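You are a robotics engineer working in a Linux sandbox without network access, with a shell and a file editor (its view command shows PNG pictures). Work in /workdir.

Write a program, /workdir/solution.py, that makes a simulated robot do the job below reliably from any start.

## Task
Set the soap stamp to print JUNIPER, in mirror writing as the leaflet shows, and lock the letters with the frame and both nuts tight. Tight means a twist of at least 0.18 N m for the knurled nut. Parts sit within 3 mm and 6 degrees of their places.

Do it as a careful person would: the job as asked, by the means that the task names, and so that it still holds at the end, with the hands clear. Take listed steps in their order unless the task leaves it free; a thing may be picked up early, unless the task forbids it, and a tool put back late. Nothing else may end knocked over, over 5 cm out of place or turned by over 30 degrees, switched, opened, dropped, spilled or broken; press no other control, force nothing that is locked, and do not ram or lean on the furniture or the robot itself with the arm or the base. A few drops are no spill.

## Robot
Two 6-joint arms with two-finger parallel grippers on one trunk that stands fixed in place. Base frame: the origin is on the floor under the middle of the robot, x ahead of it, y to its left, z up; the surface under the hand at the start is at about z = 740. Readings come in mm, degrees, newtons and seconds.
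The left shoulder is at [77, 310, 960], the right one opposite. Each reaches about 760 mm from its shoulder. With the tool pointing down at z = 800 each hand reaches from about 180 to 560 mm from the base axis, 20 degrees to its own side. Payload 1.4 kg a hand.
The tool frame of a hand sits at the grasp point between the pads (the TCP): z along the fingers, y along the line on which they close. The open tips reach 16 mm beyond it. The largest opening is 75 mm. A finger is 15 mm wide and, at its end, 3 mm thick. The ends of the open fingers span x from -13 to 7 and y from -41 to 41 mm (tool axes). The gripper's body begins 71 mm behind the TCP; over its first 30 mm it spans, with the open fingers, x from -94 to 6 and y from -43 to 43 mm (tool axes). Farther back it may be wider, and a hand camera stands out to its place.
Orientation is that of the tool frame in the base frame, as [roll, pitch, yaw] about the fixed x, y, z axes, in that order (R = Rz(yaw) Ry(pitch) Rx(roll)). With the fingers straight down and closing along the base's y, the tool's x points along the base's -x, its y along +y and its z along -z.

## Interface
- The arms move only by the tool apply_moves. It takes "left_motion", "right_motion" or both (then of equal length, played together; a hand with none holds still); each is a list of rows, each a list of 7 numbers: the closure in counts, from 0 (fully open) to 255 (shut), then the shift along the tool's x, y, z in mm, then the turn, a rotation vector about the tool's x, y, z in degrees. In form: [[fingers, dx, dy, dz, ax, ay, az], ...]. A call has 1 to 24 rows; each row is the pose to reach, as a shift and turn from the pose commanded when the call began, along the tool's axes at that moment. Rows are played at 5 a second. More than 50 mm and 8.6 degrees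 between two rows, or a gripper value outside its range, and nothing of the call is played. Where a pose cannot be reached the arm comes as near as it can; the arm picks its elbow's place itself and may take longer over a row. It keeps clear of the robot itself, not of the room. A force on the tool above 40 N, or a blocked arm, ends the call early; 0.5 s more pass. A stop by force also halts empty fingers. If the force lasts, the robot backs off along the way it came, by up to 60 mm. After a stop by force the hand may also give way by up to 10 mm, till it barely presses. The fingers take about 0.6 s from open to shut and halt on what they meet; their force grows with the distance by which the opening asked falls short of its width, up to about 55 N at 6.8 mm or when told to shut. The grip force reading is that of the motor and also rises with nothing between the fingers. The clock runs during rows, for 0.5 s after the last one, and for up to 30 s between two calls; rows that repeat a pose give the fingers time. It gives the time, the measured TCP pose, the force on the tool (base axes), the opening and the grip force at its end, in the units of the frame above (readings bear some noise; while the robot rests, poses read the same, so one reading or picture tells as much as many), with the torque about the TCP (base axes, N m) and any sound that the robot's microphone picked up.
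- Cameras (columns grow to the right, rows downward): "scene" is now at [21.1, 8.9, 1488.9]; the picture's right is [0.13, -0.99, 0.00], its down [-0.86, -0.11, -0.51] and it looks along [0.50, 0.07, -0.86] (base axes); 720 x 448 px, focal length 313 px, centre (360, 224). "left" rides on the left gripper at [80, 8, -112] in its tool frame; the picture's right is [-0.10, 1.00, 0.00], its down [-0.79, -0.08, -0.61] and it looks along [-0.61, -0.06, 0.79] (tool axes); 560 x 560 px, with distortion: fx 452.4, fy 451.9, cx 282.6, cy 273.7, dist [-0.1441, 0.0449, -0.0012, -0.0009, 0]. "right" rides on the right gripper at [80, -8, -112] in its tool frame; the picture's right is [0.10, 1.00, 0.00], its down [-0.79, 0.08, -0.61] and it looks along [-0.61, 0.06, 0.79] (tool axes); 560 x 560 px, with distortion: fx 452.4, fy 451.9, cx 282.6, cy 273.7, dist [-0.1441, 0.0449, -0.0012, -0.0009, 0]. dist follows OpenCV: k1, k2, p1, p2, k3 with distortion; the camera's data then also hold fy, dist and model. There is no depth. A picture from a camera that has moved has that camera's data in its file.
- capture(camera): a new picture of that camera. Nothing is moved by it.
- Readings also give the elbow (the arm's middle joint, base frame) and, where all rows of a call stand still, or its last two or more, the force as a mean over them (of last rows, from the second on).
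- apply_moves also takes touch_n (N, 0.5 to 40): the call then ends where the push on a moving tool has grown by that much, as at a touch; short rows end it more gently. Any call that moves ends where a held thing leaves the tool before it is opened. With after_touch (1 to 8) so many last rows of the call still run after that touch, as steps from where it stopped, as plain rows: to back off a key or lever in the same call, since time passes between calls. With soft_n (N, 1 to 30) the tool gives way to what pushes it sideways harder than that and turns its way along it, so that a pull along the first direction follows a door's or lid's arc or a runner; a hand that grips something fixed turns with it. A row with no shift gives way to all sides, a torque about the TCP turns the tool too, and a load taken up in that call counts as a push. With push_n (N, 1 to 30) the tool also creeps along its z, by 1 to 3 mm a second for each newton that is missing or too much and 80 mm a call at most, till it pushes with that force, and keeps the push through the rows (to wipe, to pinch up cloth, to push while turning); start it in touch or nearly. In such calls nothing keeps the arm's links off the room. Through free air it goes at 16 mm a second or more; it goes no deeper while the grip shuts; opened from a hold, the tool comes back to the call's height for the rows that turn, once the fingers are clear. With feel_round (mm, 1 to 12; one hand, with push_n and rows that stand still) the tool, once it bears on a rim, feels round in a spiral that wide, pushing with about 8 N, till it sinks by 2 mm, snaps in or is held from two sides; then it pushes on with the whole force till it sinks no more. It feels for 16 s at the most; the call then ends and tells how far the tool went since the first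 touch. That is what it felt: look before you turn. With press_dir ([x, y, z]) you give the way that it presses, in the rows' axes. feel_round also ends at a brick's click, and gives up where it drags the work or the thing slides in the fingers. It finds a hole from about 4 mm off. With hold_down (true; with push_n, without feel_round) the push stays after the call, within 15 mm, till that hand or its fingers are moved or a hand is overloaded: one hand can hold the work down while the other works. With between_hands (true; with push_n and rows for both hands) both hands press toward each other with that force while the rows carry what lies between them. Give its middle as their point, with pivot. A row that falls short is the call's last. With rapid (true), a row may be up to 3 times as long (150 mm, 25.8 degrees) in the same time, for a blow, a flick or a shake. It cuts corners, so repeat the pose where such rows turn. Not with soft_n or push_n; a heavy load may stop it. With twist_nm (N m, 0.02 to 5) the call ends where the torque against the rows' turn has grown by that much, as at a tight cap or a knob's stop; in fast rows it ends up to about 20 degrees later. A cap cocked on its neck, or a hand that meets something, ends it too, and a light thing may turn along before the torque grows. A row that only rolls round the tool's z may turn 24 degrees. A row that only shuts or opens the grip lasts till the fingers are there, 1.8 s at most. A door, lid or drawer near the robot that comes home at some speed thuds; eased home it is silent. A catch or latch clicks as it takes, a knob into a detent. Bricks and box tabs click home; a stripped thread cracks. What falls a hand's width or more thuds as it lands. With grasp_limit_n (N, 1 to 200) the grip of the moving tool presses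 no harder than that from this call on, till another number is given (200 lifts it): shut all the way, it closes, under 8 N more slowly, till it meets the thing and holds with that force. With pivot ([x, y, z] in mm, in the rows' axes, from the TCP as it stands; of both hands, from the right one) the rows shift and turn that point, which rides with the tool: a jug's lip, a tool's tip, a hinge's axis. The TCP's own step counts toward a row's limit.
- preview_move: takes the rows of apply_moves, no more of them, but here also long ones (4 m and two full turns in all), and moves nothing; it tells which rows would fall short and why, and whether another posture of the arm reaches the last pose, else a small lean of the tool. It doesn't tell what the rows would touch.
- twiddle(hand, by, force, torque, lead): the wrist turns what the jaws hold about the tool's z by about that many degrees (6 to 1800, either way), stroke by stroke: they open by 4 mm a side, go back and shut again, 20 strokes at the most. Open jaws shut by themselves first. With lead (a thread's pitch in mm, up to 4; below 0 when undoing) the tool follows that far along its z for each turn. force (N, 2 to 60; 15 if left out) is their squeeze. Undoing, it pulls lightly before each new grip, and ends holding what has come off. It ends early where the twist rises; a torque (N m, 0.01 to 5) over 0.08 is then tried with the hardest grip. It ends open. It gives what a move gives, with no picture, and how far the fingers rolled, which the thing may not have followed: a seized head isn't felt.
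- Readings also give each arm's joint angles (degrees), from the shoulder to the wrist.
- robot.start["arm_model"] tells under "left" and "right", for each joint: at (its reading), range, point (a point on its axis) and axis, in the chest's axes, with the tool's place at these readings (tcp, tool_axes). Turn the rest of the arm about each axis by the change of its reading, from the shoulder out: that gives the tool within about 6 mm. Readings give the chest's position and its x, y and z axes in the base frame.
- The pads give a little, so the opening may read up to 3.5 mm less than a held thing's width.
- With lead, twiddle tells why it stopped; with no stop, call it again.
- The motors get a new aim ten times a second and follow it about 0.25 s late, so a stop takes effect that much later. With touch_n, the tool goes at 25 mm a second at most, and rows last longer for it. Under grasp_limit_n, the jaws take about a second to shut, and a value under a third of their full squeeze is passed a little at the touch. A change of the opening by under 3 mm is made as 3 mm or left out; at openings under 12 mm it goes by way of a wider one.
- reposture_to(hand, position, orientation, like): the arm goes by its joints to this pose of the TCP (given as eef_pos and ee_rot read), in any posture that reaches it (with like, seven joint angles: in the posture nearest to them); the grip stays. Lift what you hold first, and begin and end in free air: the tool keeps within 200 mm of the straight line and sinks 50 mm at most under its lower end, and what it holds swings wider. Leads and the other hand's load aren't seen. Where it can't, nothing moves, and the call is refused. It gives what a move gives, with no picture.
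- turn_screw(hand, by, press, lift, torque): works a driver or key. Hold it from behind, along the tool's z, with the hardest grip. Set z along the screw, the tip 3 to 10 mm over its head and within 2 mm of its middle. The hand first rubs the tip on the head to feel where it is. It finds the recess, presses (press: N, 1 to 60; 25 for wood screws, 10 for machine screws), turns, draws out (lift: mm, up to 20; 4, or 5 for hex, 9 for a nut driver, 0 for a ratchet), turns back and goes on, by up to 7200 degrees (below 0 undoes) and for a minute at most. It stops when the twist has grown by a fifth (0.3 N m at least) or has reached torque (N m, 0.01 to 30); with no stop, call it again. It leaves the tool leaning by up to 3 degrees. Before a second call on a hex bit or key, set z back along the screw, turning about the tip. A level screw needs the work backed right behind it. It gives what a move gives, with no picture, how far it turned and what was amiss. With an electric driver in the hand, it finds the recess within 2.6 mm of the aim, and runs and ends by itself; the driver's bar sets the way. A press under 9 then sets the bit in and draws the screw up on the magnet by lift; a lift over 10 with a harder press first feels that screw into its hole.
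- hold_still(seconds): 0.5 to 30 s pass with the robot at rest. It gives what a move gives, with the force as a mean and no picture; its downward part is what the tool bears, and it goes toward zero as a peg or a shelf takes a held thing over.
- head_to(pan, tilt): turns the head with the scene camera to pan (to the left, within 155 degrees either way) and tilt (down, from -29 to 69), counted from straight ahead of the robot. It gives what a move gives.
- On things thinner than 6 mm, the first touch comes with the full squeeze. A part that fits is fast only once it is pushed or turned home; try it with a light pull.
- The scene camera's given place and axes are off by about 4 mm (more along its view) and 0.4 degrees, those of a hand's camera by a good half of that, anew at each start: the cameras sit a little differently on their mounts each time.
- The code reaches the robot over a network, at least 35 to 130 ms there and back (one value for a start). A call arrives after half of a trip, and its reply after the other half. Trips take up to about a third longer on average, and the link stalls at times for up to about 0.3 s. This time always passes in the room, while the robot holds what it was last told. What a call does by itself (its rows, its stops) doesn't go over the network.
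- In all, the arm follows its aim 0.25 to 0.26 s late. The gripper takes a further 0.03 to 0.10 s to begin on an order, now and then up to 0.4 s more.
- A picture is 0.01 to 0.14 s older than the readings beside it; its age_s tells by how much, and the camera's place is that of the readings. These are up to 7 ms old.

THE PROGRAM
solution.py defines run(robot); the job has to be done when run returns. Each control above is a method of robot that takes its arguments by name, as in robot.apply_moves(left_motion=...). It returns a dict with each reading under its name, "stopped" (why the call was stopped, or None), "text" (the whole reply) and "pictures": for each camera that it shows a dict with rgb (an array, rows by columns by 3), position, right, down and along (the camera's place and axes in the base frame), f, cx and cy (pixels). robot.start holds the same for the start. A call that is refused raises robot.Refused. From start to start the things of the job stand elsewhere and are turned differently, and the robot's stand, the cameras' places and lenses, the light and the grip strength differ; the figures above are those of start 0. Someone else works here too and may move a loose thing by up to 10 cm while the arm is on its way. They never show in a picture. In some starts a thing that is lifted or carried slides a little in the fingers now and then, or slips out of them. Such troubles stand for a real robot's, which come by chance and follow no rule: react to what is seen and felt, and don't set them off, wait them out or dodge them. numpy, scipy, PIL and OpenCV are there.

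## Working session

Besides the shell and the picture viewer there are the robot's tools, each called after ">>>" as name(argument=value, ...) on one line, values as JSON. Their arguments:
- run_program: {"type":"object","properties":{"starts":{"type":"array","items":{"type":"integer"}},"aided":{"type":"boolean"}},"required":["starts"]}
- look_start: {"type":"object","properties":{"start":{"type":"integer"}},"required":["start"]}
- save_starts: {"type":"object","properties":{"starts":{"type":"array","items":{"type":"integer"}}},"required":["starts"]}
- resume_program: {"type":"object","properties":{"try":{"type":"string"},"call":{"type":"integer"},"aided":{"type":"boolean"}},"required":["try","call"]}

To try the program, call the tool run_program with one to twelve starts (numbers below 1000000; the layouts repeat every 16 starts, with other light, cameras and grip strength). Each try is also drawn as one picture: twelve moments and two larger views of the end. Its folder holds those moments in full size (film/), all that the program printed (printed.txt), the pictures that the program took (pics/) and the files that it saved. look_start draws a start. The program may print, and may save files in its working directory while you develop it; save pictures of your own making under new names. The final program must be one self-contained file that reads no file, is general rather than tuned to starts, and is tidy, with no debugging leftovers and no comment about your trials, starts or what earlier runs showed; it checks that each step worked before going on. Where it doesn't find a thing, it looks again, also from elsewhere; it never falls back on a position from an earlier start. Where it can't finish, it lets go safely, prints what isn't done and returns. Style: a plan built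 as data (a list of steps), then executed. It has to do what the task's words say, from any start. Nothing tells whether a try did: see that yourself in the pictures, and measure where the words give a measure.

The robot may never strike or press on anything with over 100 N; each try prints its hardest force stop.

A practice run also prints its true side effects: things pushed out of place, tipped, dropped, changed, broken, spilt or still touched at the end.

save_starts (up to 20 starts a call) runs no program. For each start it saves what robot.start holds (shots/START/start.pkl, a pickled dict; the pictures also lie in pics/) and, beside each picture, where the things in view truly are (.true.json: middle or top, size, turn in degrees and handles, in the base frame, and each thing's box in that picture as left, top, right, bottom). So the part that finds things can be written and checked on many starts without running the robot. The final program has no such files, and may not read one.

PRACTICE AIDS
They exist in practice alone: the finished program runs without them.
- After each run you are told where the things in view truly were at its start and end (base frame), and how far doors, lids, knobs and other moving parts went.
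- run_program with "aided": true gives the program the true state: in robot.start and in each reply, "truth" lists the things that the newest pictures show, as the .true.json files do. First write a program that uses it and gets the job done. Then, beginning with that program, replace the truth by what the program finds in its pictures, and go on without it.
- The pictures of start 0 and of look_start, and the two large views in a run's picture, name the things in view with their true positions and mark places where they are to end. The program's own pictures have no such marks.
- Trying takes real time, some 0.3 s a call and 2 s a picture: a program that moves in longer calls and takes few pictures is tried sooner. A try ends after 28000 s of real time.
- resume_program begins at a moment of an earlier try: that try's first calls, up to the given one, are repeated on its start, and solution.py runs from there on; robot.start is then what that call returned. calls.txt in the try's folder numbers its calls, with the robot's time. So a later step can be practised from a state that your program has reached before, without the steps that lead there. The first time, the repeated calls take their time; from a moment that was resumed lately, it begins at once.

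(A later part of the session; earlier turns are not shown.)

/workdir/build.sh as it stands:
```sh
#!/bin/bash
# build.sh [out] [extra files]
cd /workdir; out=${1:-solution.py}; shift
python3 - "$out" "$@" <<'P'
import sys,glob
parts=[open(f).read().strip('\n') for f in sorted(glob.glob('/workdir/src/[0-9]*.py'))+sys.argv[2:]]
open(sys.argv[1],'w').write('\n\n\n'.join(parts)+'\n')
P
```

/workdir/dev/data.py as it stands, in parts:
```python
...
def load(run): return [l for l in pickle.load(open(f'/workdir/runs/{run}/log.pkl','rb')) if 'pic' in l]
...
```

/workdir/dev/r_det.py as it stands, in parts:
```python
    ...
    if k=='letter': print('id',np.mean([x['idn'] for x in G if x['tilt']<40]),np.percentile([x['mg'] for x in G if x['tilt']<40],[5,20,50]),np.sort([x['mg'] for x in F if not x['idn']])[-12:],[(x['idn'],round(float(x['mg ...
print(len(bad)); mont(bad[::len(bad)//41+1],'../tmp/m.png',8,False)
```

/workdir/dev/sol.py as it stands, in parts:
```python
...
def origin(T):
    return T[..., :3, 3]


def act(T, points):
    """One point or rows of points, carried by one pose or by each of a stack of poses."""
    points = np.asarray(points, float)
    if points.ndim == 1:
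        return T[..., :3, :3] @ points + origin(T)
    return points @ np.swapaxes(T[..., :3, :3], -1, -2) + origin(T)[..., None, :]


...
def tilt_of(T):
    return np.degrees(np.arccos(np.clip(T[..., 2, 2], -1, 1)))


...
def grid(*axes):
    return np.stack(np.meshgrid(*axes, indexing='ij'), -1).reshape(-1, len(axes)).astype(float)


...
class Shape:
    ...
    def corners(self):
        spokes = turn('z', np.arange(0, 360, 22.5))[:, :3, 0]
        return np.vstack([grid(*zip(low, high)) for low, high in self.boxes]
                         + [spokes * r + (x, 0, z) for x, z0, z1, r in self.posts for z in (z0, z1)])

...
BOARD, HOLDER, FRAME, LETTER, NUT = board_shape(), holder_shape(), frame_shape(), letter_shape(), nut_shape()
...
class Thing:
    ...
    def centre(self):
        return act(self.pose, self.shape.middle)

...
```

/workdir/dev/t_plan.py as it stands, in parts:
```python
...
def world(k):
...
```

```bash
cd /workdir && cat src/50_world.py dev/dbg.py dev/x6.py dev/x7.py dev/t_plan.py dev/m.py
```

```text
# ------------------------------------------------------------------------------------------------------- world

def sphere(step):
    """Rotations that turn each of many directions of a part upward."""
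    return np.array([turn('y', tilt) @ turn('z', spin) for tilt in np.arange(0, 181, step)
                     for spin in np.linspace(0, 180, max(1, round(180 / step * math.sin(math.radians(tilt)))), False)])


HEADINGS = turn('z', np.arange(0, 360, 12))
RESTING = {LETTER: np.r_[pairs(HEADINGS[:15], [np.eye(4), DOWN]), pairs(HEADINGS, [turn('y', 90), turn('x', 101)])],
           NUT: np.r_[turn('y', [0, 180]), HEADINGS @ turn('y', 90)]}
ANY_WAY = {LETTER: pairs(HEADINGS, np.r_[sphere(22.5), pairs(turn('y', [16, 28]), HEADINGS[:15])]), NUT: inv(np.r_[sphere(15), sphere(15) @ turn('z', 180)])}


@dataclass(eq=False)
class Thing:
    """A letter block, a nut or the frame, as last seen."""
    shape: Shape
    pose: np.ndarray
    score: float = 0
    evidence: np.ndarray = field(default_factory=lambda: np.zeros((len(ALPHABET), 2)))
    base: Shape = BOARD

    @property
    def centre(self):
        return act(self.pose, self.shape.middle)

    def moved_to(self, T):
        """Takes the new pose, of its look-alikes the one that is nearest to the old."""
        twins = T @ turn('z', np.arange(0, 360, 2 if self.shape is NUT else 180))
        self.pose = twins[np.argmax((twins[:, :3, :3] * self.pose[:3, :3]).sum((1, 2)))]


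def convincing(shape, match):
    colours = match.colours
    if shape is LETTER:
        return match.edges > .42 and colours['brass'] > .2 and match.score > 90 * match.shown
    if shape is NUT:
        return match.edges > .35 and colours['grey'] > .4 and match.score > 70 * match.shown
    return match.edges > .45 and colours['blue'] > .6


class World:
    """What is known of the table, and the means to find things in a picture."""

    def __init__(self):
        self.calibration = Calibration()
        self.things = []

    @property
    def board(self):
        return self.calibration.landmark(BOARD)

    @property
    def holder(self):
        return self.calibration.landmark(HOLDER)

    def all(self, shape):
        return [thing for thing in self.things if thing.shape is shape]

    @contextlib.contextmanager
    def riding_along(self):
        """Keeps the things in their places relative to the board or the holder while those are placed anew."""
        before = {shape: inv(self.calibration.landmark(shape)) for shape in (BOARD, HOLDER)}
        yield
        for thing in self.things:
            thing.pose = self.calibration.landmark(thing.base) @ before[thing.base] @ thing.pose

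    def loose(self, shape):
        return [thing for thing in self.all(shape) if thing.base is BOARD]

    def block(self, char):
        """The likeliest block with this letter, and a block that needs a closer look to be sure of that, if any."""
        blocks, column = self.all(LETTER), ALPHABET.index(char)
        scores = np.array([thing.evidence.max(1) - np.median(thing.evidence.max(1)) for thing in blocks]
                          + [np.zeros(len(ALPHABET))] * (len(ALPHABET) - len(blocks)))

        def assigned():
            rows, columns = linear_sum_assignment(scores, maximize=True)
            return rows[columns == column][0], scores[rows, columns].sum()

        row, total = assigned()
        if row >= len(blocks):
            return None
        thing, scores[row, column] = blocks[row], -100
        rival, second = assigned()
        facing = thing.evidence[column] @ (1, -1)
        if facing < 0:
            thing.pose, thing.evidence = thing.pose @ turn('z', 180), thing.evidence[:, ::-1]
        if abs(facing) < .25:
            return thing, thing
        if total - second < .5:
            return thing, min([thing] + blocks[rival:rival + 1], key=lambda block: block.evidence.max())
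        return thing, None

    def in_work_area(self, points):
        local = act(inv(self.board), points)
        return (abs(local[..., 0]) < 330) & (local[..., 1] > -112) & (local[..., 1] < 162)

    def levels_under(self, point):
        """The heights of the surfaces on which a thing about here can rest."""
        def over(T, half, margin):
            return (abs(act(inv(T), point)[:2]) < np.add(half, margin)).all()

        levels = [0.] * (not over(self.board, BOARD_HALF, 0)) + [BOARD_TOP] * int(over(self.board, BOARD_HALF, 6))
        return TABLE_Z + np.array(levels + [POCKET_FLOOR, HOLDER_TOP] * int(over(self.holder, (85, 28), 4)))

    def clearance(self, points, ignored=None, enough=12):
        """For each cloud in a stack of point clouds, its distance from everything but the ignored thing."""
        gaps = np.minimum(points[..., 2] - TABLE_Z, enough)
        solids = [(ROBOT, np.eye(4)), (LEAFLET, self.board @ LEAFLET_ON_BOARD), (SIDELINES, self.board),
                  (BOARD, self.board), (HOLDER, self.holder)]
        for shape, T in solids + [(thing.shape, thing.pose) for thing in self.things if thing is not ignored]:
            corners = act(T, shape.corners())
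            near = points[..., 2] < corners[:, 2].max() + enough
            near[near] = ((points[near] > corners.min(0) - enough) & (points[near] < corners.max(0) + enough)).all(-1)
            if near.any():
                gaps[near] = np.minimum(gaps[near], shape.distance(act(inv(T), points[near])))
        return gaps.min(-1)

    def unhidden(self, view, things):
        free = view.free
        for thing in things:
            free = view.covered(free, act(thing.pose, thing.shape.corners()))
        return free

    def find_large(self, view, shape, colour, level):
        """The board, the holder or the frame, by a patch of its colour."""
        patch = view.colours[colour] * view.free - view.colours['brass'] > .4
        count, labels, stats, centres = cv2.connectedComponentsWithStats(patch.astype(np.uint8), connectivity=4)
        spot = shape.paints[colour][:, :3].mean(0)
        least = {BOARD: 15000, HOLDER: 150, FRAME: 1000}[shape]
        matches = []
        for label in range(1, count):
            place = view.on_level(centres[label], level + spot[2])
            area = stats[label, cv2.CC_STAT_AREA] * (norm(place - origin(view.pose)) / view.focal) ** 2
            if least < area < 20 * least and norm(place[:2]) < 900 and (shape is BOARD or self.in_work_area(place)):
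                guesses = shift(*place) @ turn('z', np.arange(-180, 180 if shape is HOLDER else 0, 3)) @ shift(*-spot)
                for seen in search(view, view.free, shape, inv(view.pose) @ guesses, 35, 2):
                    T = self.lowered(view, shape, view.pose @ seen, level)
                    matches.append(refine(view, view.free, shape, T, [10, 10, 1, .1, .1, 5]))
        return max((m for m in matches if m.edges > .3 and m.colours[colour] > .5), key=lambda m: m.score, default=None)

    def find_frame(self, view):
        match = None if self.all(FRAME) else self.find_large(view, FRAME, 'blue', TABLE_Z + RAIL_TOP)
        if match and match.shown > .7:
            self.things.append(Thing(FRAME, match.pose))

    @staticmethod
    def lowered(view, shape, T, level):
        """The pose T, slid along the line of sight till the part's underside is at that level."""
        centre = act(T, shape.middle)
        height = centre[2] - act(T, shape.corners())[:, 2].min()
        return shift(*view.on_level(view.project(centre), level + height) - centre) @ T

    def fits(self, view, free, shape, centre, reach, attitudes, spreads):
        """Refined poses from the few most promising of these attitudes."""
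        guesses, starts = shift(*centre) @ attitudes @ shift(*-shape.middle), []
        for T in view.pose @ search(view, free, shape, inv(view.pose) @ guesses, reach, 30):
            if len(starts) < 4 and not any(alike(shape, T, other, 4, 15) for other in starts):
                starts.append(T)
        return [refine(view, free, shape, self.lowered(view, shape, T, level), spreads)
                for T in starts for level in self.levels_under(act(T, shape.middle))]

    def sight(self, view, free, shape, centre, reach):
        """The likeliest pose of a small part that is seen about where `centre` is."""
        def best(matches):
            leaders = sorted(matches, key=lambda m: -m.score)[:3]
            for match in leaders if shape is LETTER else []:
                match.score += 25 * read_letter(view, free, match.pose).max()
            return max(leaders, key=lambda m: m.score)

        flat = best(self.fits(view, free, shape, centre, reach, RESTING[shape], [5, 5, .6, .4, .4, 8]))
        from_edge = (abs(act(inv(self.board) @ flat.pose, shape.middle)[:2]) - BOARD_HALF).max()
        if flat.score < 40 or flat.edges > .7 and abs(from_edge) > 15:
            return flat
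        leaning = best(self.fits(view, free, shape, centre, reach, ANY_WAY[shape], [5, 5, 3, 8, 8, 10]))
        return leaning if leaning.score > flat.score + 12 else flat

    def interest(self, view, shape):
        """A map of the picture that is high where such a part may be."""
        if shape is LETTER:
            return view.colours['brass']
        off_board = view.covered(np.ones_like(view.free), act(self.board, BOARD.corners()[1:8:2]), 1)
        grey = view.colours['grey']
        edges = np.hypot(*view.grain) - np.hypot(*(blur(image, 10) for image in view.grain))
        return grey * np.maximum(1 - off_board, 2 * np.maximum(edges, 0))

    def detect(self, view, shape, known):
        """All parts of that shape in the picture, other than the known things."""
        found = []
        free = view.covered(self.unhidden(view, known), act(self.holder, HOLDER.corners()) * (shape is NUT))
        corners = act(self.board, grid([-330, 330], [-112, 162], [0, 12]))
        left = self.interest(view, shape) * (1 - view.covered(np.ones_like(free), corners))
        for _ in range(12 if shape is LETTER else 5):
            scale = view.focal / (view.pose[2, 3] - TABLE_Z)
            heat = blur(left * cv2.erode(free, np.ones((5, 5), np.uint8)), 6 * scale)
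            pixel = np.array(cv2.minMaxLoc(heat)[3], float)
            if heat.max() < (.3 if shape is LETTER else .25):
                break
            centre = view.on_level(pixel, TABLE_Z + 16)
            match = self.sight(view, free, shape, centre, 9 if shape is LETTER else 14)
            centre = act(match.pose, shape.middle)
            if convincing(shape, match) and self.in_work_area(centre):
                found.append(match)
                free = view.covered(free, act(match.pose, shape.corners()))
            left = cv2.circle(left, tuple(pixel.astype(int)), round(11 * scale), 0, -1)
        return found

    def revisit(self, view, thing):
        """Places a thing anew if the picture shows its place well, or forgets it if it is gone; True if it was seen."""
        shape, free = thing.shape, self.unhidden(view, [other for other in self.things if other is not thing])
        far = norm(thing.centre - origin(view.pose))
        if far > 450 or judge(view, free, shape, thing.pose).shown < (.4 if shape is FRAME else .7):
            return False
        if shape is FRAME:
            matches = [refine(view, free, shape, self.lowered(view, shape, view.pose @ seen, thing.pose[2, 3]),
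                              [5, 5, 2, .5, .5, 4]) for seen in
                       search(view, free, shape, inv(view.pose) @ thing.pose @ turn('z', np.arange(-6, 7)), 12, 2)]
            match = max(matches, key=lambda m: m.score)
        else:
            match = refine(view, free, shape, thing.pose, [3, 3, .3, .3, .3, 5])
            if match.edges < .68 or match.score < .8 * thing.score or not thing.score:
                match = max(match, self.sight(view, free, shape, thing.centre, 10), key=lambda m: m.score)
        if not convincing(shape, match):
            self.things.remove(thing)
            return False
        if alike(shape, match.pose, thing.pose, 10, 15) or match.score > .75 * thing.score:
            thing.moved_to(match.pose)
            thing.score = match.score
            if shape is LETTER:
                thing.evidence = thing.evidence + read_letter(view, free, thing.pose)
            return True
        thing.score *= .75
        return False

    def notice(self, view, held=None):
        """Brings all loose things in the picture up to date; gives those that were seen."""
        seen = [thing for thing in list(self.things)
                if thing.base is BOARD and thing is not held and self.revisit(view, thing)]
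        self.find_frame(view)
        for shape in (LETTER, NUT):
            for match in self.detect(view, shape, self.things):
                thing = Thing(shape, match.pose, match.score)
                if match.shown > .8 and all(norm(thing.centre - other.centre) > 11 for other in self.all(shape)):
                    if shape is LETTER:
                        thing.evidence = read_letter(view, view.free, thing.pose)
                    self.things.append(thing)
        return seen


def alike(shape, A, B, mm, degrees):
    """Whether two poses of a part look the same to within these bounds."""
    agree = (A[:3, :3] * B[:3, :3]).sum(0)
    return (norm(act(A, shape.middle) - act(B, shape.middle)) < mm
            and min(agree[2], 1 if shape is NUT else abs(agree[0])) > math.cos(math.radians(degrees)))


def clamped(shape, held):
    """The pose in the tool's frame that a part takes when the pads centre it and square it up."""
    across = held[1, :3] * (1, 1, 0) if shape is NUT else held[1, :3] * (abs(held[1, :3]) == abs(held[1, :3]).max())
    middle = act(held, shape.middle)
    return shift(y=-middle[1]) @ about(middle, swing(held[:3, :3] @ across, (0, 1, 0))) @ held


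def sight_in_hand(view, shape, tool, held):
    """The best match of a held part, which may have slid and turned between the pads."""
    def fitted(T):
        return refine(view, view.free, shape, tool @ clamped(shape, inv(tool) @ T), [1.2, .4, 1.2, .6, 4, .6], tool)

    slips = about(PINCH, turn('y', np.arange(-40, 41, 2.5))) @ held
    others = [fitted(view.pose @ seen) for seen in search(view, view.free, shape, inv(view.pose) @ tool @ slips, 7, 3)]
    same, other = fitted(tool @ held), max(others, key=lambda match: match.score)
    return other if other.score > 1.08 * same.score else same


def hide_gripper(view, tool, width):
    for side in (-1, 1):
        for lower, upper in itertools.pairwise(finger_sections(width, side)):
            view.free = view.covered(view.free, act(tool, lower + upper), 3)
    view.free = view.covered(view.free, act(tool, grid([-94, 6], [-width / 2 - 34, width / 2 + 34], [-57, -80])), 3)
    view.free[round(view.project(act(tool, (6, 0, -70)))[1]):] = 0
import pickle, time, os, traceback
cv2.setNumThreads(1)
np.set_printoptions(suppress=True,precision=1,linewidth=190)
LOGF=open('log.txt','w'); STATE={'n':0,'calls':0}
def log(*a): print(f"[{STATE['calls']} {STATE.get('t',0):.0f}s]",*a,file=LOGF,flush=True)
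class Spy:
    def __init__(s,r): s.r=r; s.start=r.start; s.Refused=r.Refused
    def __getattr__(s,n):
        f=getattr(s.r,n)
        def g(**k):
            x=f(**k); STATE['calls']+=1; STATE['t']=x.get('time_s',STATE.get('t',0)); STATE['last']=x
            if 'truth' in x and n=='capture': STATE['truth']=x['truth']
            extra={a:b for a,b in x.items() if a not in s.start and a not in('truth','stopped','text')}
            if x.get('stopped') or (extra and n!='capture' and any('mean' not in e and 'allow' not in e for e in extra)): log('  ',n,x.get('stopped'),{a:b for a,b in extra.items() if 'mean' not in a and 'allow' not in a})
            return x
        return g
def overlay(v,items,name):
    im=cv2.resize(v.rgb[:500,:,::-1],None,fx=2,fy=2,interpolation=cv2.INTER_CUBIC)
    for sh,T in items:
        P=sh.outline(origin(inv(T)@v.pose)[None])[0]
        for a,b in zip(v.project(act(T,P[:,:3]-P[:,3:]*.2))*2+.5,v.project(act(T,P[:,:3]+P[:,3:]*.2))*2+.5):
            cv2.line(im,tuple((a*16).clip(-1e5,1e5).astype(int)),tuple((b*16).clip(-1e5,1e5).astype(int)),(0,255,0),1,cv2.LINE_AA,4)
    cv2.imwrite(name,im,[cv2.IMWRITE_JPEG_QUALITY,88])
SHN={LETTER:'letter',NUT:'nut',FRAME:'frame',BOARD:'board',HOLDER:'holder'}
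def show(job,v):
    w=job.world; overlay(v,[(BOARD,w.board),(HOLDER,w.holder)]+[(t.shape,t.pose) for t in w.things],f"v{v.call:04d}.jpg")
def snap(job):
    w=job.world
    return dict(mean=w.calibration.mean.copy(),spread=w.calibration.spread.copy(),things=[(SHN[t.shape],t.pose,t.score,t.evidence,SHN[t.base]) for t in w.things],
        arms={s:(a.motors,a.slack,a.width,a.closure,a.aim,w.things.index(a.load) if a.load in w.things else None,a.held) for s,a in job.arms.items()},truth=STATE.get('truth'))
def truth(key):
    T=STATE.get('truth',[]); return [(t['name'][:8],t['centre'],t.get('yaw'),t.get('tilt')) for t in T if any(k in t['name'] for k in key.split(','))]
def name(t): return ALPHABET[t.evidence.max(1).argmax()] if t.shape is LETTER else SHN[t.shape]
def true_of(t):
    T=[x for x in STATE.get('truth',[]) if SHN[t.shape] in x['name']]
    if not T: return ''
    x=min(T,key=lambda x:norm(x['centre']-t.centre)); return f"true:{x['name'][7]} d{t.centre-x['centre']} z{x['centre'][2]:.0f} yaw{x.get('yaw')} tilt{x.get('tilt')}"
def wrap(cls,n,before=None,after=None):
    f=getattr(cls,n)
    def g(*a,**k):
        s=before(*a,**k) if before else None
        r=f(*a,**k)
        if after: after(s,r,*a,**k)
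        return r
    setattr(cls,n,g)
def rel(t): return untwist(inv(STATE['job'].world.holder)@t.pose)
wrap(Lookout,'__init__',lambda s,r:STATE.update(job=s))
def _b(job,pic,side,q,width):
    if 'call' not in pic: pic['call']=STATE['calls']
    pickle.dump(dict(snap(job),shot=(dict(pic,rgb=None),side,q,width)),open(f"s{pic['call']:04d}.pkl",'wb'))
def _a(s,v,job,pic,side,q,width):
    v.call=pic['call']; show(job,v); L=[(round(float(m.edges),2),round(float(m.shown),2)) for m in v.landmarks.values()]
    if STATE['calls']<40 or any(e<.55 and s>.15 for e,s in L): log('  look',v.call,side,L,job.calibration.mean[58:])
wrap(Lookout,'place_picture',_b,_a)
def _a(s,r,w,v,held=None):
    show(STATE['job'],v)
    for t in s:
        if t not in w.things: log('  lost',name(t),t.centre)
    for t in w.things:
        if t not in s: log('  new',name(t),t.centre,'tilt %.0f score %.0f'%(tilt_of(t.pose),t.score))
wrap(World,'notice',lambda w,*a:list(w.things),_a)
wrap(Handler,'pick',lambda j,t,m:log('pick',name(t),t.centre,'tilt %.0f'%tilt_of(t.pose),m.side,act(m.grasp,PINCH),m.width,'lean %.0f'%(180-tilt_of(t.pose@m.grasp)),'direct' if m.stopover is None else untwist(m.stopover)),
     lambda s,r,j,t,m:log('  picked' if r else '  PICK FAILED',j.arms[m.side].width))
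def _a(s,v,j,arm): show(j,v); log('  in hand',rel(arm.load),'slip',untwist(about(-PINCH,arm.held@inv(s)))[[0,2,4]],true_of(arm.load))
wrap(Handler,'look_at_load',lambda j,arm:arm.held,_a)
wrap(Handler,'set_down',lambda j,arm,w:arm.load,lambda t,r,j,arm,w:log('  set down',t.centre,'tilt %.0f'%tilt_of(t.pose),t in j.world.things,true_of(t)))
def _a(s,r,arm,*a,**k):
    if arm.load and abs(rel(arm.load)[1])<15 and rel(arm.load)[2]<48: log('     ',rel(arm.load))
wrap(Arm,'send',None,_a)
def _a(s,r,j,i):
    t=[t for t in j.world.things if t.base is HOLDER and name(t)==WORD[i]]
    if t: log('SET',WORD[i],rel(t[0]),true_of(t[0]),truth('holder'),'cpu %.0f'%time.process_time())
wrap(Job,'set_letter',None,_a)
wrap(Setback,'__init__',lambda s,*a:log('SETBACK',*a))
def restore(robot,path):
    d=pickle.load(open('/workdir/runs/'+path,'rb')); job=Job(robot); w=job.world; S={v:k for k,v in SHN.items()}
    w.calibration.mean,w.calibration.spread=d['mean'],d['spread']; w.things+=[Thing(S[a],b,c,e,S[f]) for a,b,c,e,f in d['things']]
    for s,(m,sl,wd,cl,aim,ld,held) in d['arms'].items():
        a=job.arms[s]; a.slack,a.closure,a.aim,a.held=sl,cl,aim,held; a.load=None if ld is None else w.things[ld]
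    return job
def run(robot):
    n=int(os.getcwd().split('start')[1]); robot=Spy(robot); job=Job(robot); w=job.world; job.survey()
    if n in(11,27):
        for i in range(7): job.set_letter(i)
    job.put_on_frame(); log(truth('frame,holder'))
    nut=job.start_nut(-1); side,G=job.planner.stroke(nut); arm=job.arms[side]; log(side,len(G),tilt_of(G[0]))
    P=shift(*origin(nut.pose)); job.go(arm,arm.angles(shift(z=25)@P@G[0])); arm.set_fingers(37); job.look(arm); arm.glide(P@G[0])
    for k in range(18):
        arm.set_fingers(0,8); z=arm.tool[2,3]; wd=arm.width; arm.follow([arm.angles(P@g) for g in G[1:]],(0,0,-1.5)); dz=arm.tool[2,3]-z
        log(k,'dz %.2f'%dz,wd,arm.width,arm.moment,(arm.aim-arm.motors).round(2).tolist()); arm.press(rows=1); arm.set_fingers(37)
        arm.follow([arm.angles(P@g) for g in G[-3::-2]],rapid=True)
        v=job.look(arm); m=refine(v,v.free,NUT,nut.pose,[.2,.2,2,.3,.3,1]); nut.pose=shift(z=m.pose[2,3]-nut.pose[2,3])@nut.pose; show(job,v); log('   ',rel(nut),'%.2f'%m.edges,true_of(nut),truth('holder'),untwist(inv(P@G[0])@arm.tool)); P=shift(*origin(nut.pose))
    arm.set_fingers(0)
    for tq in [.1,.2,.2,.3,.3,.3,.4,.4,.5,.5]:
        T=arm.tool; arm.press((0,0,-4),(0,0,-tq)); log(tq,untwist(inv(T)@arm.tool),arm.moment)
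    arm.press(); job.release(arm,25); job.look(arm); log(truth('holder,nut'))
def run(robot):
    robot=Spy(robot); job=restore(robot,'018_start6/s0172.pkl'); arm=job.arms['left']; w=job.world; np.set_printoptions(precision=2)
    arm.set_fingers(0); T0=arm.tool
    def rep(s): 
        r=STATE['last']; F=np.r_[np.array(r['left_wrist_force'])/1000,np.radians(r['left_moment'])]; tau=np.degrees(F@jacobian('left',arm.motors,origin(tool_pose('left',arm.motors))))
        log(s,untwist(inv(T0)@arm.tool),r['left_wrist_force'],arm.moment,'k*d',(arm.aim-arm.motors)*STIFFNESS,'tau',-tau)
    for tq in [0,.2,.3,.4,.5,.6,.7,.8,1,1.2]:
        arm.press((0,0,-4),(0,0,-tq)); rep(tq)
        if tq in(.5,.8,1.2): arm.play([arm.aim]*4); rep('hold'); robot.capture(camera='left'); log(truth('holder,nut'))
    arm.press(); rep('relax'); job.release(arm,25); job.look(arm); log(truth('holder,nut'))
import os; os.environ['OPENBLAS_NUM_THREADS']='1'
from sol import *
import pickle,time,sys
np.set_printoptions(suppress=True,precision=1,linewidth=170)
L=pickle.load(open('../tmp/lay.pkl','rb'))
def world(k):
    d=L[k]; w=World(); P=lambda t:shift(*t['centre'][:2],740)@turn('z',t['yaw'])
    w.calibration.set_landmark(BOARD,P(d['type board'])); w.calibration.set_landmark(HOLDER,P(d['type holder'])); N={}
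    for n,t in d.items():
        sh=LETTER if 'letter' in n else NUT if 'nut' in n else FRAME if 'frame' in n else None
        if sh:
            T=shift(*t['centre'])@turn('z',t['yaw'])@turn('y' if t['tilt']==90 else 'x',t['tilt'])@shift(*-sh.middle)
            T=shift(z=t['foot_top_z'][0]-act(T,sh.corners())[:,2].min())@T
            N[n[7].upper() if sh is LETTER else n[-4:]]=th=Thing(sh,T); w.things.append(th)
    return w,N
if __name__=='__main__':
  for k in range(int(sys.argv[1]),16,2):
    w,N=world(k); p=Planner(w); out=[]; t0=time.time()
    for i,n in enumerate(list(WORD)+['rame','nut0','nut1']):
        th=N[n]
        if i<7: G=w.holder@shift((3-i)*12+1.5,0,14); goals=G@shift(z=1.5)@turn('x',[-7,7])
        elif i==7: G=w.holder@shift(z=19); goals=twins(FRAME,G@shift(z=4))
        else: G=w.holder@shift(68*(17-2*i),0,27); goals=twins(NUT,G@shift(z=14))
        s=n+':'
        try:
            for _ in range(6):
                m=p.first_move(th,goals); s+=m.side[0]+'%d'%(180-tilt_of(th.pose@m.grasp))
                if m.rest is None: s+='>%d'%(180-tilt_of(G@m.grasp)); break
                th.pose=m.rest; s+='>%d,'%(180-tilt_of(m.stopover))
        except Setback as e: s+='!!!'+str(e)[:8]
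        th.pose=G; out.append(s)
    print(k,' '.join(out),round(time.time()-t0))
# m.py run cols "x0,y0,x1,y1" scale ids...
import sys,cv2,glob; sys.path.insert(0,'/workdir/dev')
from mont import mont
x0,y0,x1,y1=map(int,sys.argv[3].split(',')); ims=[]
for k in sys.argv[5:]:
    r=sys.argv[1]
    if ':' in k: s,k=k.split(':'); r=r+'_start'+s
    else: r+='*'
    f=glob.glob(f'/workdir/runs/{r}/v{int(k):04d}.jpg')[0]; im=cv2.imread(f)[y0:y1,x0:x1].copy(); cv2.putText(im,f.split('start')[1][:-4],(4,20),0,.7,(0,255,255),2); ims.append(im)
mont(ims,'/workdir/tmp/m.png',int(sys.argv[2]),False,float(sys.argv[4]))
```

View /workdir/start0/pics/000_scene.png

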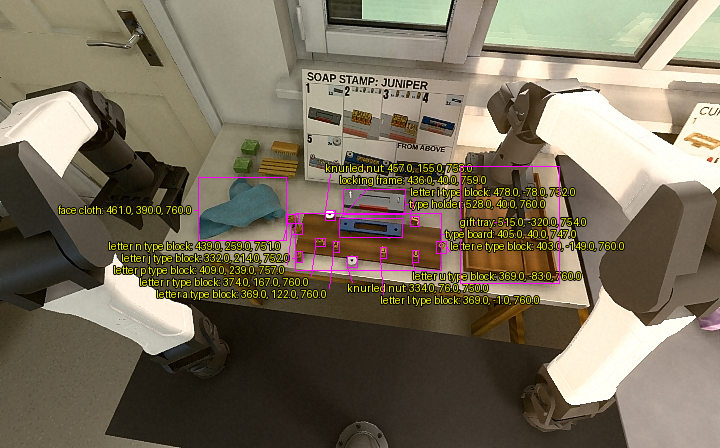

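```bash
cd /workdir && ls runs | tail -30; ls runs/018_start6 | head -20; cat dev/ed.py; grep -v ' new \| look ' runs/018_start11/log.txt | tail -40; python3 -c "
import pickle
L=pickle.load(open('tmp/lay.pkl','rb'))
for n,t in L[0].items(): print(n,t)
"
```

```text
010_start28
010_start4
010_start5
010_start6
010_start7
010_start8
011_start0
011_start7
012_start11
013_start0
013_start11
013_start27
013_start7
014_start11
014_start27
014_start43
014_start59
014_start6
014_start75
015_start27
015_start6
015_start8
016_start6
016_start8
017_start6
018_start11
018_start27
018_start43
018_start6
019_start6
calls.txt
film
film.png
log.txt
pics
printed.txt
s0005.pkl
s0007.pkl
s0009.pkl
s0011.pkl
s0014.pkl
s0016.pkl
s0018.pkl
s0021.pkl
s0026.pkl
s0031.pkl
s0033.pkl
s0035.pkl
s0038.pkl
s0041.pkl
import glob
def rep(a,b,n=1):
    hits=[(f,open(f).read().count(a)) for f in glob.glob('/workdir/src/*.py')]; hits=[h for h in hits if h[1]]
    if sum(h[1] for h in hits)!=n: print('!!! MISMATCH',hits,a[:70]); return
    for f,_ in hits: s=open(f).read(); open(f,'w').write(s.replace(a,b))
def between(a,z,b):
    """replace from the start of a up to (not including) z"""
    hits=[f for f in glob.glob('/workdir/src/*.py') if a in open(f).read()]
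    if len(hits)!=1 or open(hits[0]).read().count(a)!=1: print('!!! MISMATCH',hits,a[:70]); return
    s=open(hits[0]).read(); i=s.index(a); j=s.index(z,i+len(a)) if z else len(s); open(hits[0],'w').write(s[:i]+b+s[j:])
[22 52s] pick J [308.6 345.6 760.3] tilt 0 left [-0.  0. 17.] 18 lean 8 direct
[30 84s]   picked 16.9
[32 87s]   in hand [36.5  0.5 49.8  6.3  1.1  0.1] slip [-0.2  0.2  1.1] true:j d[ 2.2  2.8 -0.8] z803 yaw-89.0 tilt7
[33 90s]       [31.9  3.2 27.4  9.   0.3 -0. ]
[34 90s]   in hand [32.   3.5 28.1  9.1  0.8  0.1] slip [-0.2  0.1  0.5] true:j d[ 2.5  2.4 -0.5] z781 yaw-89.0 tilt9
[35 94s]       [33.   3.2 16.5  9.1 -0.1 -0.1]
[36 95s]       [31.6 -0.9 15.8  8.4  0.2  0. ]
[37 96s]       [32.2 -2.6 12.7  0.9  0.3 -0.1]
[38 98s]       [33.9 -0.9 13.1  1.  -0.1 -0.2]
[39 99s]       [33.2 -0.7 13.1  1.1  0.1 -0.3]
[40 100s]       [33.1  0.1 13.7  1.2  0.2 -0.3]
[41 100s]   in hand [33.2  0.4 14.1  1.3 -0.3 -0.3] slip [-0.1  0.3 -0.5] true:j d[ 2.1  2.4 -0.4] z767 yaw-89.0 tilt2
[42 102s]       [33.1  0.2 14.7  1.2 -0.3 -0.3]
[44 103s] SET J [ 32.7   0.1  14.2   0.1  -0.  179.9] true:j d[2.  2.9 0.7] z766 yaw-89.0 tilt0 [('type hol', [476.0, 212.0, 760.0], -89.0, 0)] cpu 29
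[44 103s] SETBACK no grasp is within reach
type holder {'name': 'type holder', 'centre': [528.0, 40.0, 760.0], 'size': [170.0, 56.0, 41.0], 'yaw': -90.0, 'tilt': 0, 'foot_top_z': [740.0, 781.0], 'box': [-20, 322, 25, 370]}
letter j type block {'name': 'letter j type block', 'centre': [332.0, 214.0, 752.0], 'size': [12.0, 24.0, 25.0], 'yaw': -81.0, 'tilt': 0, 'foot_top_z': [740.0, 765.0], 'box': [-13, 158, 25, 197]}
letter u type block {'name': 'letter u type block', 'centre': [369.0, -83.0, 760.0], 'size': [12.0, 24.0, 25.0], 'yaw': -90.0, 'tilt': 0, 'foot_top_z': [748.0, 773.0]}
letter n type block {'name': 'letter n type block', 'centre': [439.0, 259.0, 751.0], 'size': [12.0, 24.0, 25.0], 'yaw': -166.0, 'tilt': 101, 'foot_top_z': [736.0, 765.0], 'box': [80, 266, 112, 295]}
letter i type block {'name': 'letter i type block', 'centre': [478.0, -78.0, 752.0], 'size': [12.0, 24.0, 25.0], 'yaw': 166.0, 'tilt': 0, 'foot_top_z': [740.0, 765.0]}
letter p type block {'name': 'letter p type block', 'centre': [409.0, 239.0, 757.0], 'size': [12.0, 24.0, 25.0], 'yaw': -159.0, 'tilt': 29, 'foot_top_z': [739.0, 774.0], 'box': [47, 239, 77, 274]}
letter e type block {'name': 'letter e type block', 'centre': [403.0, -149.0, 760.0], 'size': [12.0, 24.0, 25.0], 'yaw': 57.0, 'tilt': 0, 'foot_top_z': [748.0, 773.0]}
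letter r type block {'name': 'letter r type block', 'centre': [374.0, 167.0, 760.0], 'size': [12.0, 24.0, 25.0], 'yaw': 8.0, 'tilt': 0, 'foot_top_z': [748.0, 773.0], 'box': [-20, 216, -5, 241]}
locking frame {'name': 'locking frame', 'centre': [436.0, 40.0, 759.0], 'size': [164.0, 36.0, 8.0], 'yaw': -90.0, 'tilt': 0, 'foot_top_z': [755.0, 763.0]}
knurled nut0 {'name': 'knurled nut', 'centre': [457.0, 155.0, 758.0], 'size': [26.0, 26.0, 20.0], 'yaw': -56.0, 'tilt': 0, 'foot_top_z': [748.0, 768.0], 'box': [-15, 290, 17, 318]}
knurled nut1 {'name': 'knurled nut', 'centre': [334.0, 76.0, 750.0], 'size': [26.0, 26.0, 20.0], 'yaw': 89.0, 'tilt': 0, 'foot_top_z': [740.0, 760.0]}
gift tray {'name': 'gift tray', 'centre': [515.0, -320.0, 754.0], 'size': [222.0, 332.0, 28.0], 'yaw': -90.0, 'tilt': 0, 'foot_top_z': [740.0, 768.0]}
letter l type block {'name': 'letter l type block', 'centre': [369.0, -1.0, 760.0], 'size': [12.0, 24.0, 25.0], 'yaw': -90.0, 'tilt': 0, 'foot_top_z': [748.0, 772.0]}
face cloth {'name': 'face cloth', 'centre': [461.0, 390.0, 760.0], 'corners': [[345.0, 487.0, 750.0], [445.0, 286.0, 747.0], [536.0, 347.0, 747.0], [529.0, 465.0, 749.0]], 'top_z': 786.0, 'own_corners': [[548.0, 425.0, 772.0], [472.0, 350.0, 742.0], [536.0, 347.0, 747.0], [345.0, 487.0, 750.0]], 'lies_open': 0.28, 'box': [177, 170, 369, 371]}
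type board {'name': 'type board', 'centre': [405.0, 40.0, 747.0], 'size': [380.0, 120.0, 15.0], 'yaw': -90.0, 'tilt': 0, 'foot_top_z': [740.0, 755.0], 'box': [-20, 185, 81, 303]}
letter a type block {'name': 'letter a type block', 'centre': [369.0, 122.0, 760.0], 'size': [12.0, 24.0, 25.0], 'yaw': -90.0, 'tilt': 0, 'foot_top_z': [748.0, 773.0]}
new lavender soap bar0 {'name': 'new lavender soap bar', 'centre': [323.0, -764.0, 770.0], 'size': [89.0, 25.0, 60.0], 'yaw': -1.0, 'tilt': 0, 'foot_top_z': [740.0, 800.0]}
guest soap {'name': 'guest soap', 'centre': [606.0, 455.0, 752.0], 'size': [44.0, 44.0, 25.0], 'yaw': -87.0, 'tilt': 0, 'foot_top_z': [740.0, 765.0], 'box': [289, 333, 328, 374]}
slatted soap dish {'name': 'slatted soap dish', 'centre': [612.0, 343.0, 749.0], 'size': [112.0, 56.0, 18.0], 'yaw': -90.0, 'tilt': 0, 'foot_top_z': [740.0, 758.0]}
leaflet {'name': 'leaflet', 'centre': [679.0, 46.0, 873.0], 'size': [420.0, 193.0, 265.0], 'yaw': -90.0, 'tilt': 0, 'foot_top_z': [740.0, 1005.0]}
date sign {'name': 'date sign', 'centre': [445.0, -790.0, 770.0], 'size': [60.0, 4.0, 45.0], 'yaw': -90.0, 'tilt': 0, 'foot_top_z': [748.0, 793.0]}
```

```bash
cd /workdir && grep -v ' new \| look ' runs/018_start6/log.txt | grep ' dz ' | cut -c1-150; sed -i 's/if m.rest is None/if m.stopover is None/; s/th.pose=m.rest; s+=.>%d,.%(180-tilt_of(m.stopover))/th.pose=m.stopover; s+=">%d,"%(180-tilt_of(m.stopover@m.grasp))/' dev/t_plan.py; ./build.sh dev/sol.py; cat dev/both.sh; cat > dev/t_lay.py <<'E'
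from t_plan import *
ims=[]
for k in [0,4,12,13,14,9]:
    w,N=world(k); im=np.full((330,620,3),255,np.uint8); B=inv(w.board)
    px=lambda P:(act(B,P)[:,:2]*(1.05,-1.05)+(310,190)).astype(np.int32)
    for sh,T in [(BOARD,w.board),(HOLDER,w.holder)]: cv2.polylines(im,[cv2.convexHull(px(act(T,sh.corners())))],True,(0,0,0))
    for n,t in N.items():
        for lo,hi in t.shape.boxes: cv2.polylines(im,[cv2.convexHull(px(act(t.pose,grid(*zip(lo,hi)))))],True,(0,0,255))
        if t.shape is NUT: cv2.polylines(im,[cv2.convexHull(px(act(t.pose,NUT.corners())))],True,(255,0,0))
        cv2.putText(im,n[-1]+'%d'%tilt_of(t.pose),tuple(px(t.centre[None])[0]+(12,-12)),0,.4,(0,100,0))
    cv2.putText(im,f"{k} b{origin(w.board)[:2]} h{origin(w.holder)[:2]}",(5,15),0,.5,(0,0,0)); ims.append(im)
cv2.imwrite('../tmp/m.png',np.vstack([np.hstack(ims[i:i+2]) for i in (0,2,4)]))
E
cd dev && python3 t_lay.py && ./both.sh t_plan.py
```

```text
[66 175s] 0 dz -0.43 25.2 25.2 [0.06, 0.08, 0.09] [0.17, -0.65, 0.22, 0.32, -0.17, -0.65]
[72 187s] 1 dz -1.24 25.5 25.5 [-0.04, -0.07, 0.07] [0.17, -0.81, 0.31, 0.05, -0.15, -0.56]
[78 200s] 2 dz -0.58 25.3 25.3 [0.02, 0.03, 0.07] [0.24, -0.99, 0.96, -0.25, -0.19, -0.51]
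[84 212s] 3 dz -0.60 25.5 25.5 [-0.03, 0.08, 0.06] [0.34, -0.69, 0.67, -0.26, -0.09, -0.76]
[90 225s] 4 dz -1.42 25.3 25.3 [0.01, -0.04, 0.07] [0.25, -1.11, 1.43, -0.75, 0.16, -0.49]
[96 237s] 5 dz -1.03 25.7 25.5 [-0.01, 0.1, 0.1] [0.27, -0.97, 1.13, -0.64, -0.14, -0.63]
[102 250s] 6 dz -0.77 25.3 25.3 [0.01, 0.02, 0.01] [0.22, -0.86, 0.81, -0.19, -0.15, -0.72]
[108 262s] 7 dz -0.46 25.5 23.8 [0.01, -0.08, 0.08] [0.3, -1.3, 1.43, -0.92, -0.45, -0.72]
[114 276s] 8 dz -0.86 23.8 23.8 [-0.02, 0.02, 0.12] [0.27, -0.52, -0.07, 0.46, -0.21, -0.67]
[120 289s] 9 dz -0.21 23.8 23.8 [0.0, -0.18, 0.05] [0.35, -0.63, 0.29, -0.06, 0.02, -0.38]
[126 302s] 10 dz -0.72 23.8 23.8 [-0.01, 0.07, 0.09] [0.2, -0.35, -0.28, 0.69, -0.13, -0.56]
[132 315s] 11 dz -0.48 23.8 23.8 [0.01, 0.13, 0.11] [0.31, -0.76, 0.58, -0.07, -0.16, -0.74]
[138 329s] 12 dz -1.22 23.8 23.8 [-0.02, -0.03, 0.06] [0.26, -0.4, 0.02, 0.19, -0.21, -0.61]
[144 343s] 13 dz -0.97 23.8 24.5 [-0.06, 0.01, 0.18] [0.34, -0.48, 0.11, 0.32, -0.12, -1.48]
[150 356s] 14 dz -2.56 24.8 24.0 [0.0, -0.03, 0.09] [0.17, -0.71, 0.29, 0.23, -0.04, -0.64]
[156 369s] 15 dz -1.79 23.8 23.8 [-0.03, -0.03, 0.1] [0.3, -0.82, 0.27, 0.2, -0.08, -0.59]
[162 383s] 16 dz -1.95 23.8 23.6 [0.03, 0.03, 0.05] [0.16, -1.2, 0.99, -0.13, -0.09, -0.58]
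[168 397s] 17 dz -2.26 23.8 23.6 [0.0, -0.03, 0.03] [0.14, -0.67, -0.09, 0.68, -0.01, -0.39]
#!/bin/bash
cd /workdir; ./build.sh dev/sol.py; cd dev; f=$1; shift
python3 $f 0 "$@" > ../tmp/a.txt 2>&1 & python3 $f 1 "$@" >../tmp/b.txt 2>&1; wait; cat ../tmp/a.txt ../tmp/b.txt
0 J:l14>14 U:l22>22 N:!!!no chain I:r30>30 P:l29>0 E:r7>7,l22>22 R:l14>14 rame:l29>29 nut0:l30>30 nut1:l0>0 6
2 J:l14>14 U:r7>7,l22>22 N:l22>22 I:l0>0,l45>44 P:l14>14 E:l22>22 R:l22>22 rame:l7>7 nut0:l22>22 nut1:l0>0 6
4 J:l0>0 U:!!!no grasp N:l0>0 I:l45>45,l0>0 P:l0>0 E:l7>7 R:l0>0 rame:l0>0 nut0:l0>0 nut1:l0>0 6
6 J:l7>7 U:l14>14 N:l0>0 I:l14>14 P:l26>0 E:l0>0 R:l14>14 rame:l0>0 nut0:l7>7 nut1:l0>0 5
8 J:l14>14,l30>59,l0>0 U:r7>7 N:l0>0,r14>14 I:r7>7,r14>14 P:r14>14 E:l22>22 R:l22>22 rame:l0>0 nut0:l7>7 nut1:l22>22 16
10 J:l7>7 U:l0>0,l0>0 N:l0>0 I:l14>14 P:l7>7,r45>45 E:l14>14 R:r14>14 rame:r0>0 nut0:l0>0 nut1:r14>14 11
12 J:l16>37,l0>0 U:r37>37,l0>0 N:l7>7 I:r0>0,l0>0 P:!!!no grasp E:r7>7,l0>0 R:!!!no chain rame:l0>0 nut0:!!!no grasp nut1:r0>0 11
14 J:l14>14 U:r14>14 N:l22>22 I:r22>22 P:l22>22 E:!!!no grasp R:l22>22 rame:l14>14 nut0:l30>30 nut1:r37>37 6
1 J:r45>45 U:r0>0,l37>37 N:l7>7,l45>44 I:r7>7,l30>30 P:l6>30,l14>14 E:l30>30 R:l45>44 rame:l37>37 nut0:l1>89,r45>45 nut1:l22>22 7
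3 J:l0>0 U:l0>0 N:l22>22 I:l0>0 P:l14>14 E:l41>59,l14>14 R:l0>0 rame:l29>29 nut0:l45>127,l45>44 nut1:l7>7 5
5 J:l0>0 U:l0>0 N:r37>37,l0>0 I:l45>44,l0>0 P:l22>22,l0>0 E:l14>14,r45>44,l0>0 R:l14>14 rame:l0>0 nut0:l0>0 nut1:r0>0 13
7 J:l45>44,r22>22 U:r14>7,r7>7 N:l30>30 I:l0>0,r14>14 P:l7>7,l37>52,r14>14 E:l22>22 R:l30>30 rame:r22>22 nut0:r14>14 nut1:r30>30 14
9 J:!!!no grasp U:!!!no grasp N:!!!no grasp I:!!!no grasp P:!!!no grasp E:!!!no grasp R:!!!no grasp rame:!!!no grasp nut0:r45>45 nut1:r37>52,l45>45 5
11 J:l7>7 U:l0>0 N:l7>7,l0>0 I:l22>22 P:l14>14 E:l0>0 R:l0>0 rame:l0>0 nut0:l0>0 nut1:l0>0 9
13 J:l45>44,l14>14 U:!!!no grasp N:!!!no grasp I:r22>22,l0>0 P:l22>22 E:l37>52,l0>0 R:l0>0 rame:l29>29 nut0:l30>30 nut1:l22>22 7
15 J:l0>0 U:l45>44,l0>0 N:l14>14 I:l0>0 P:l0>0 E:l22>22 R:l0>0,l30>59,l0>0 rame:l0>0 nut0:l37>58,l45>44 nut1:l7>7 14
```

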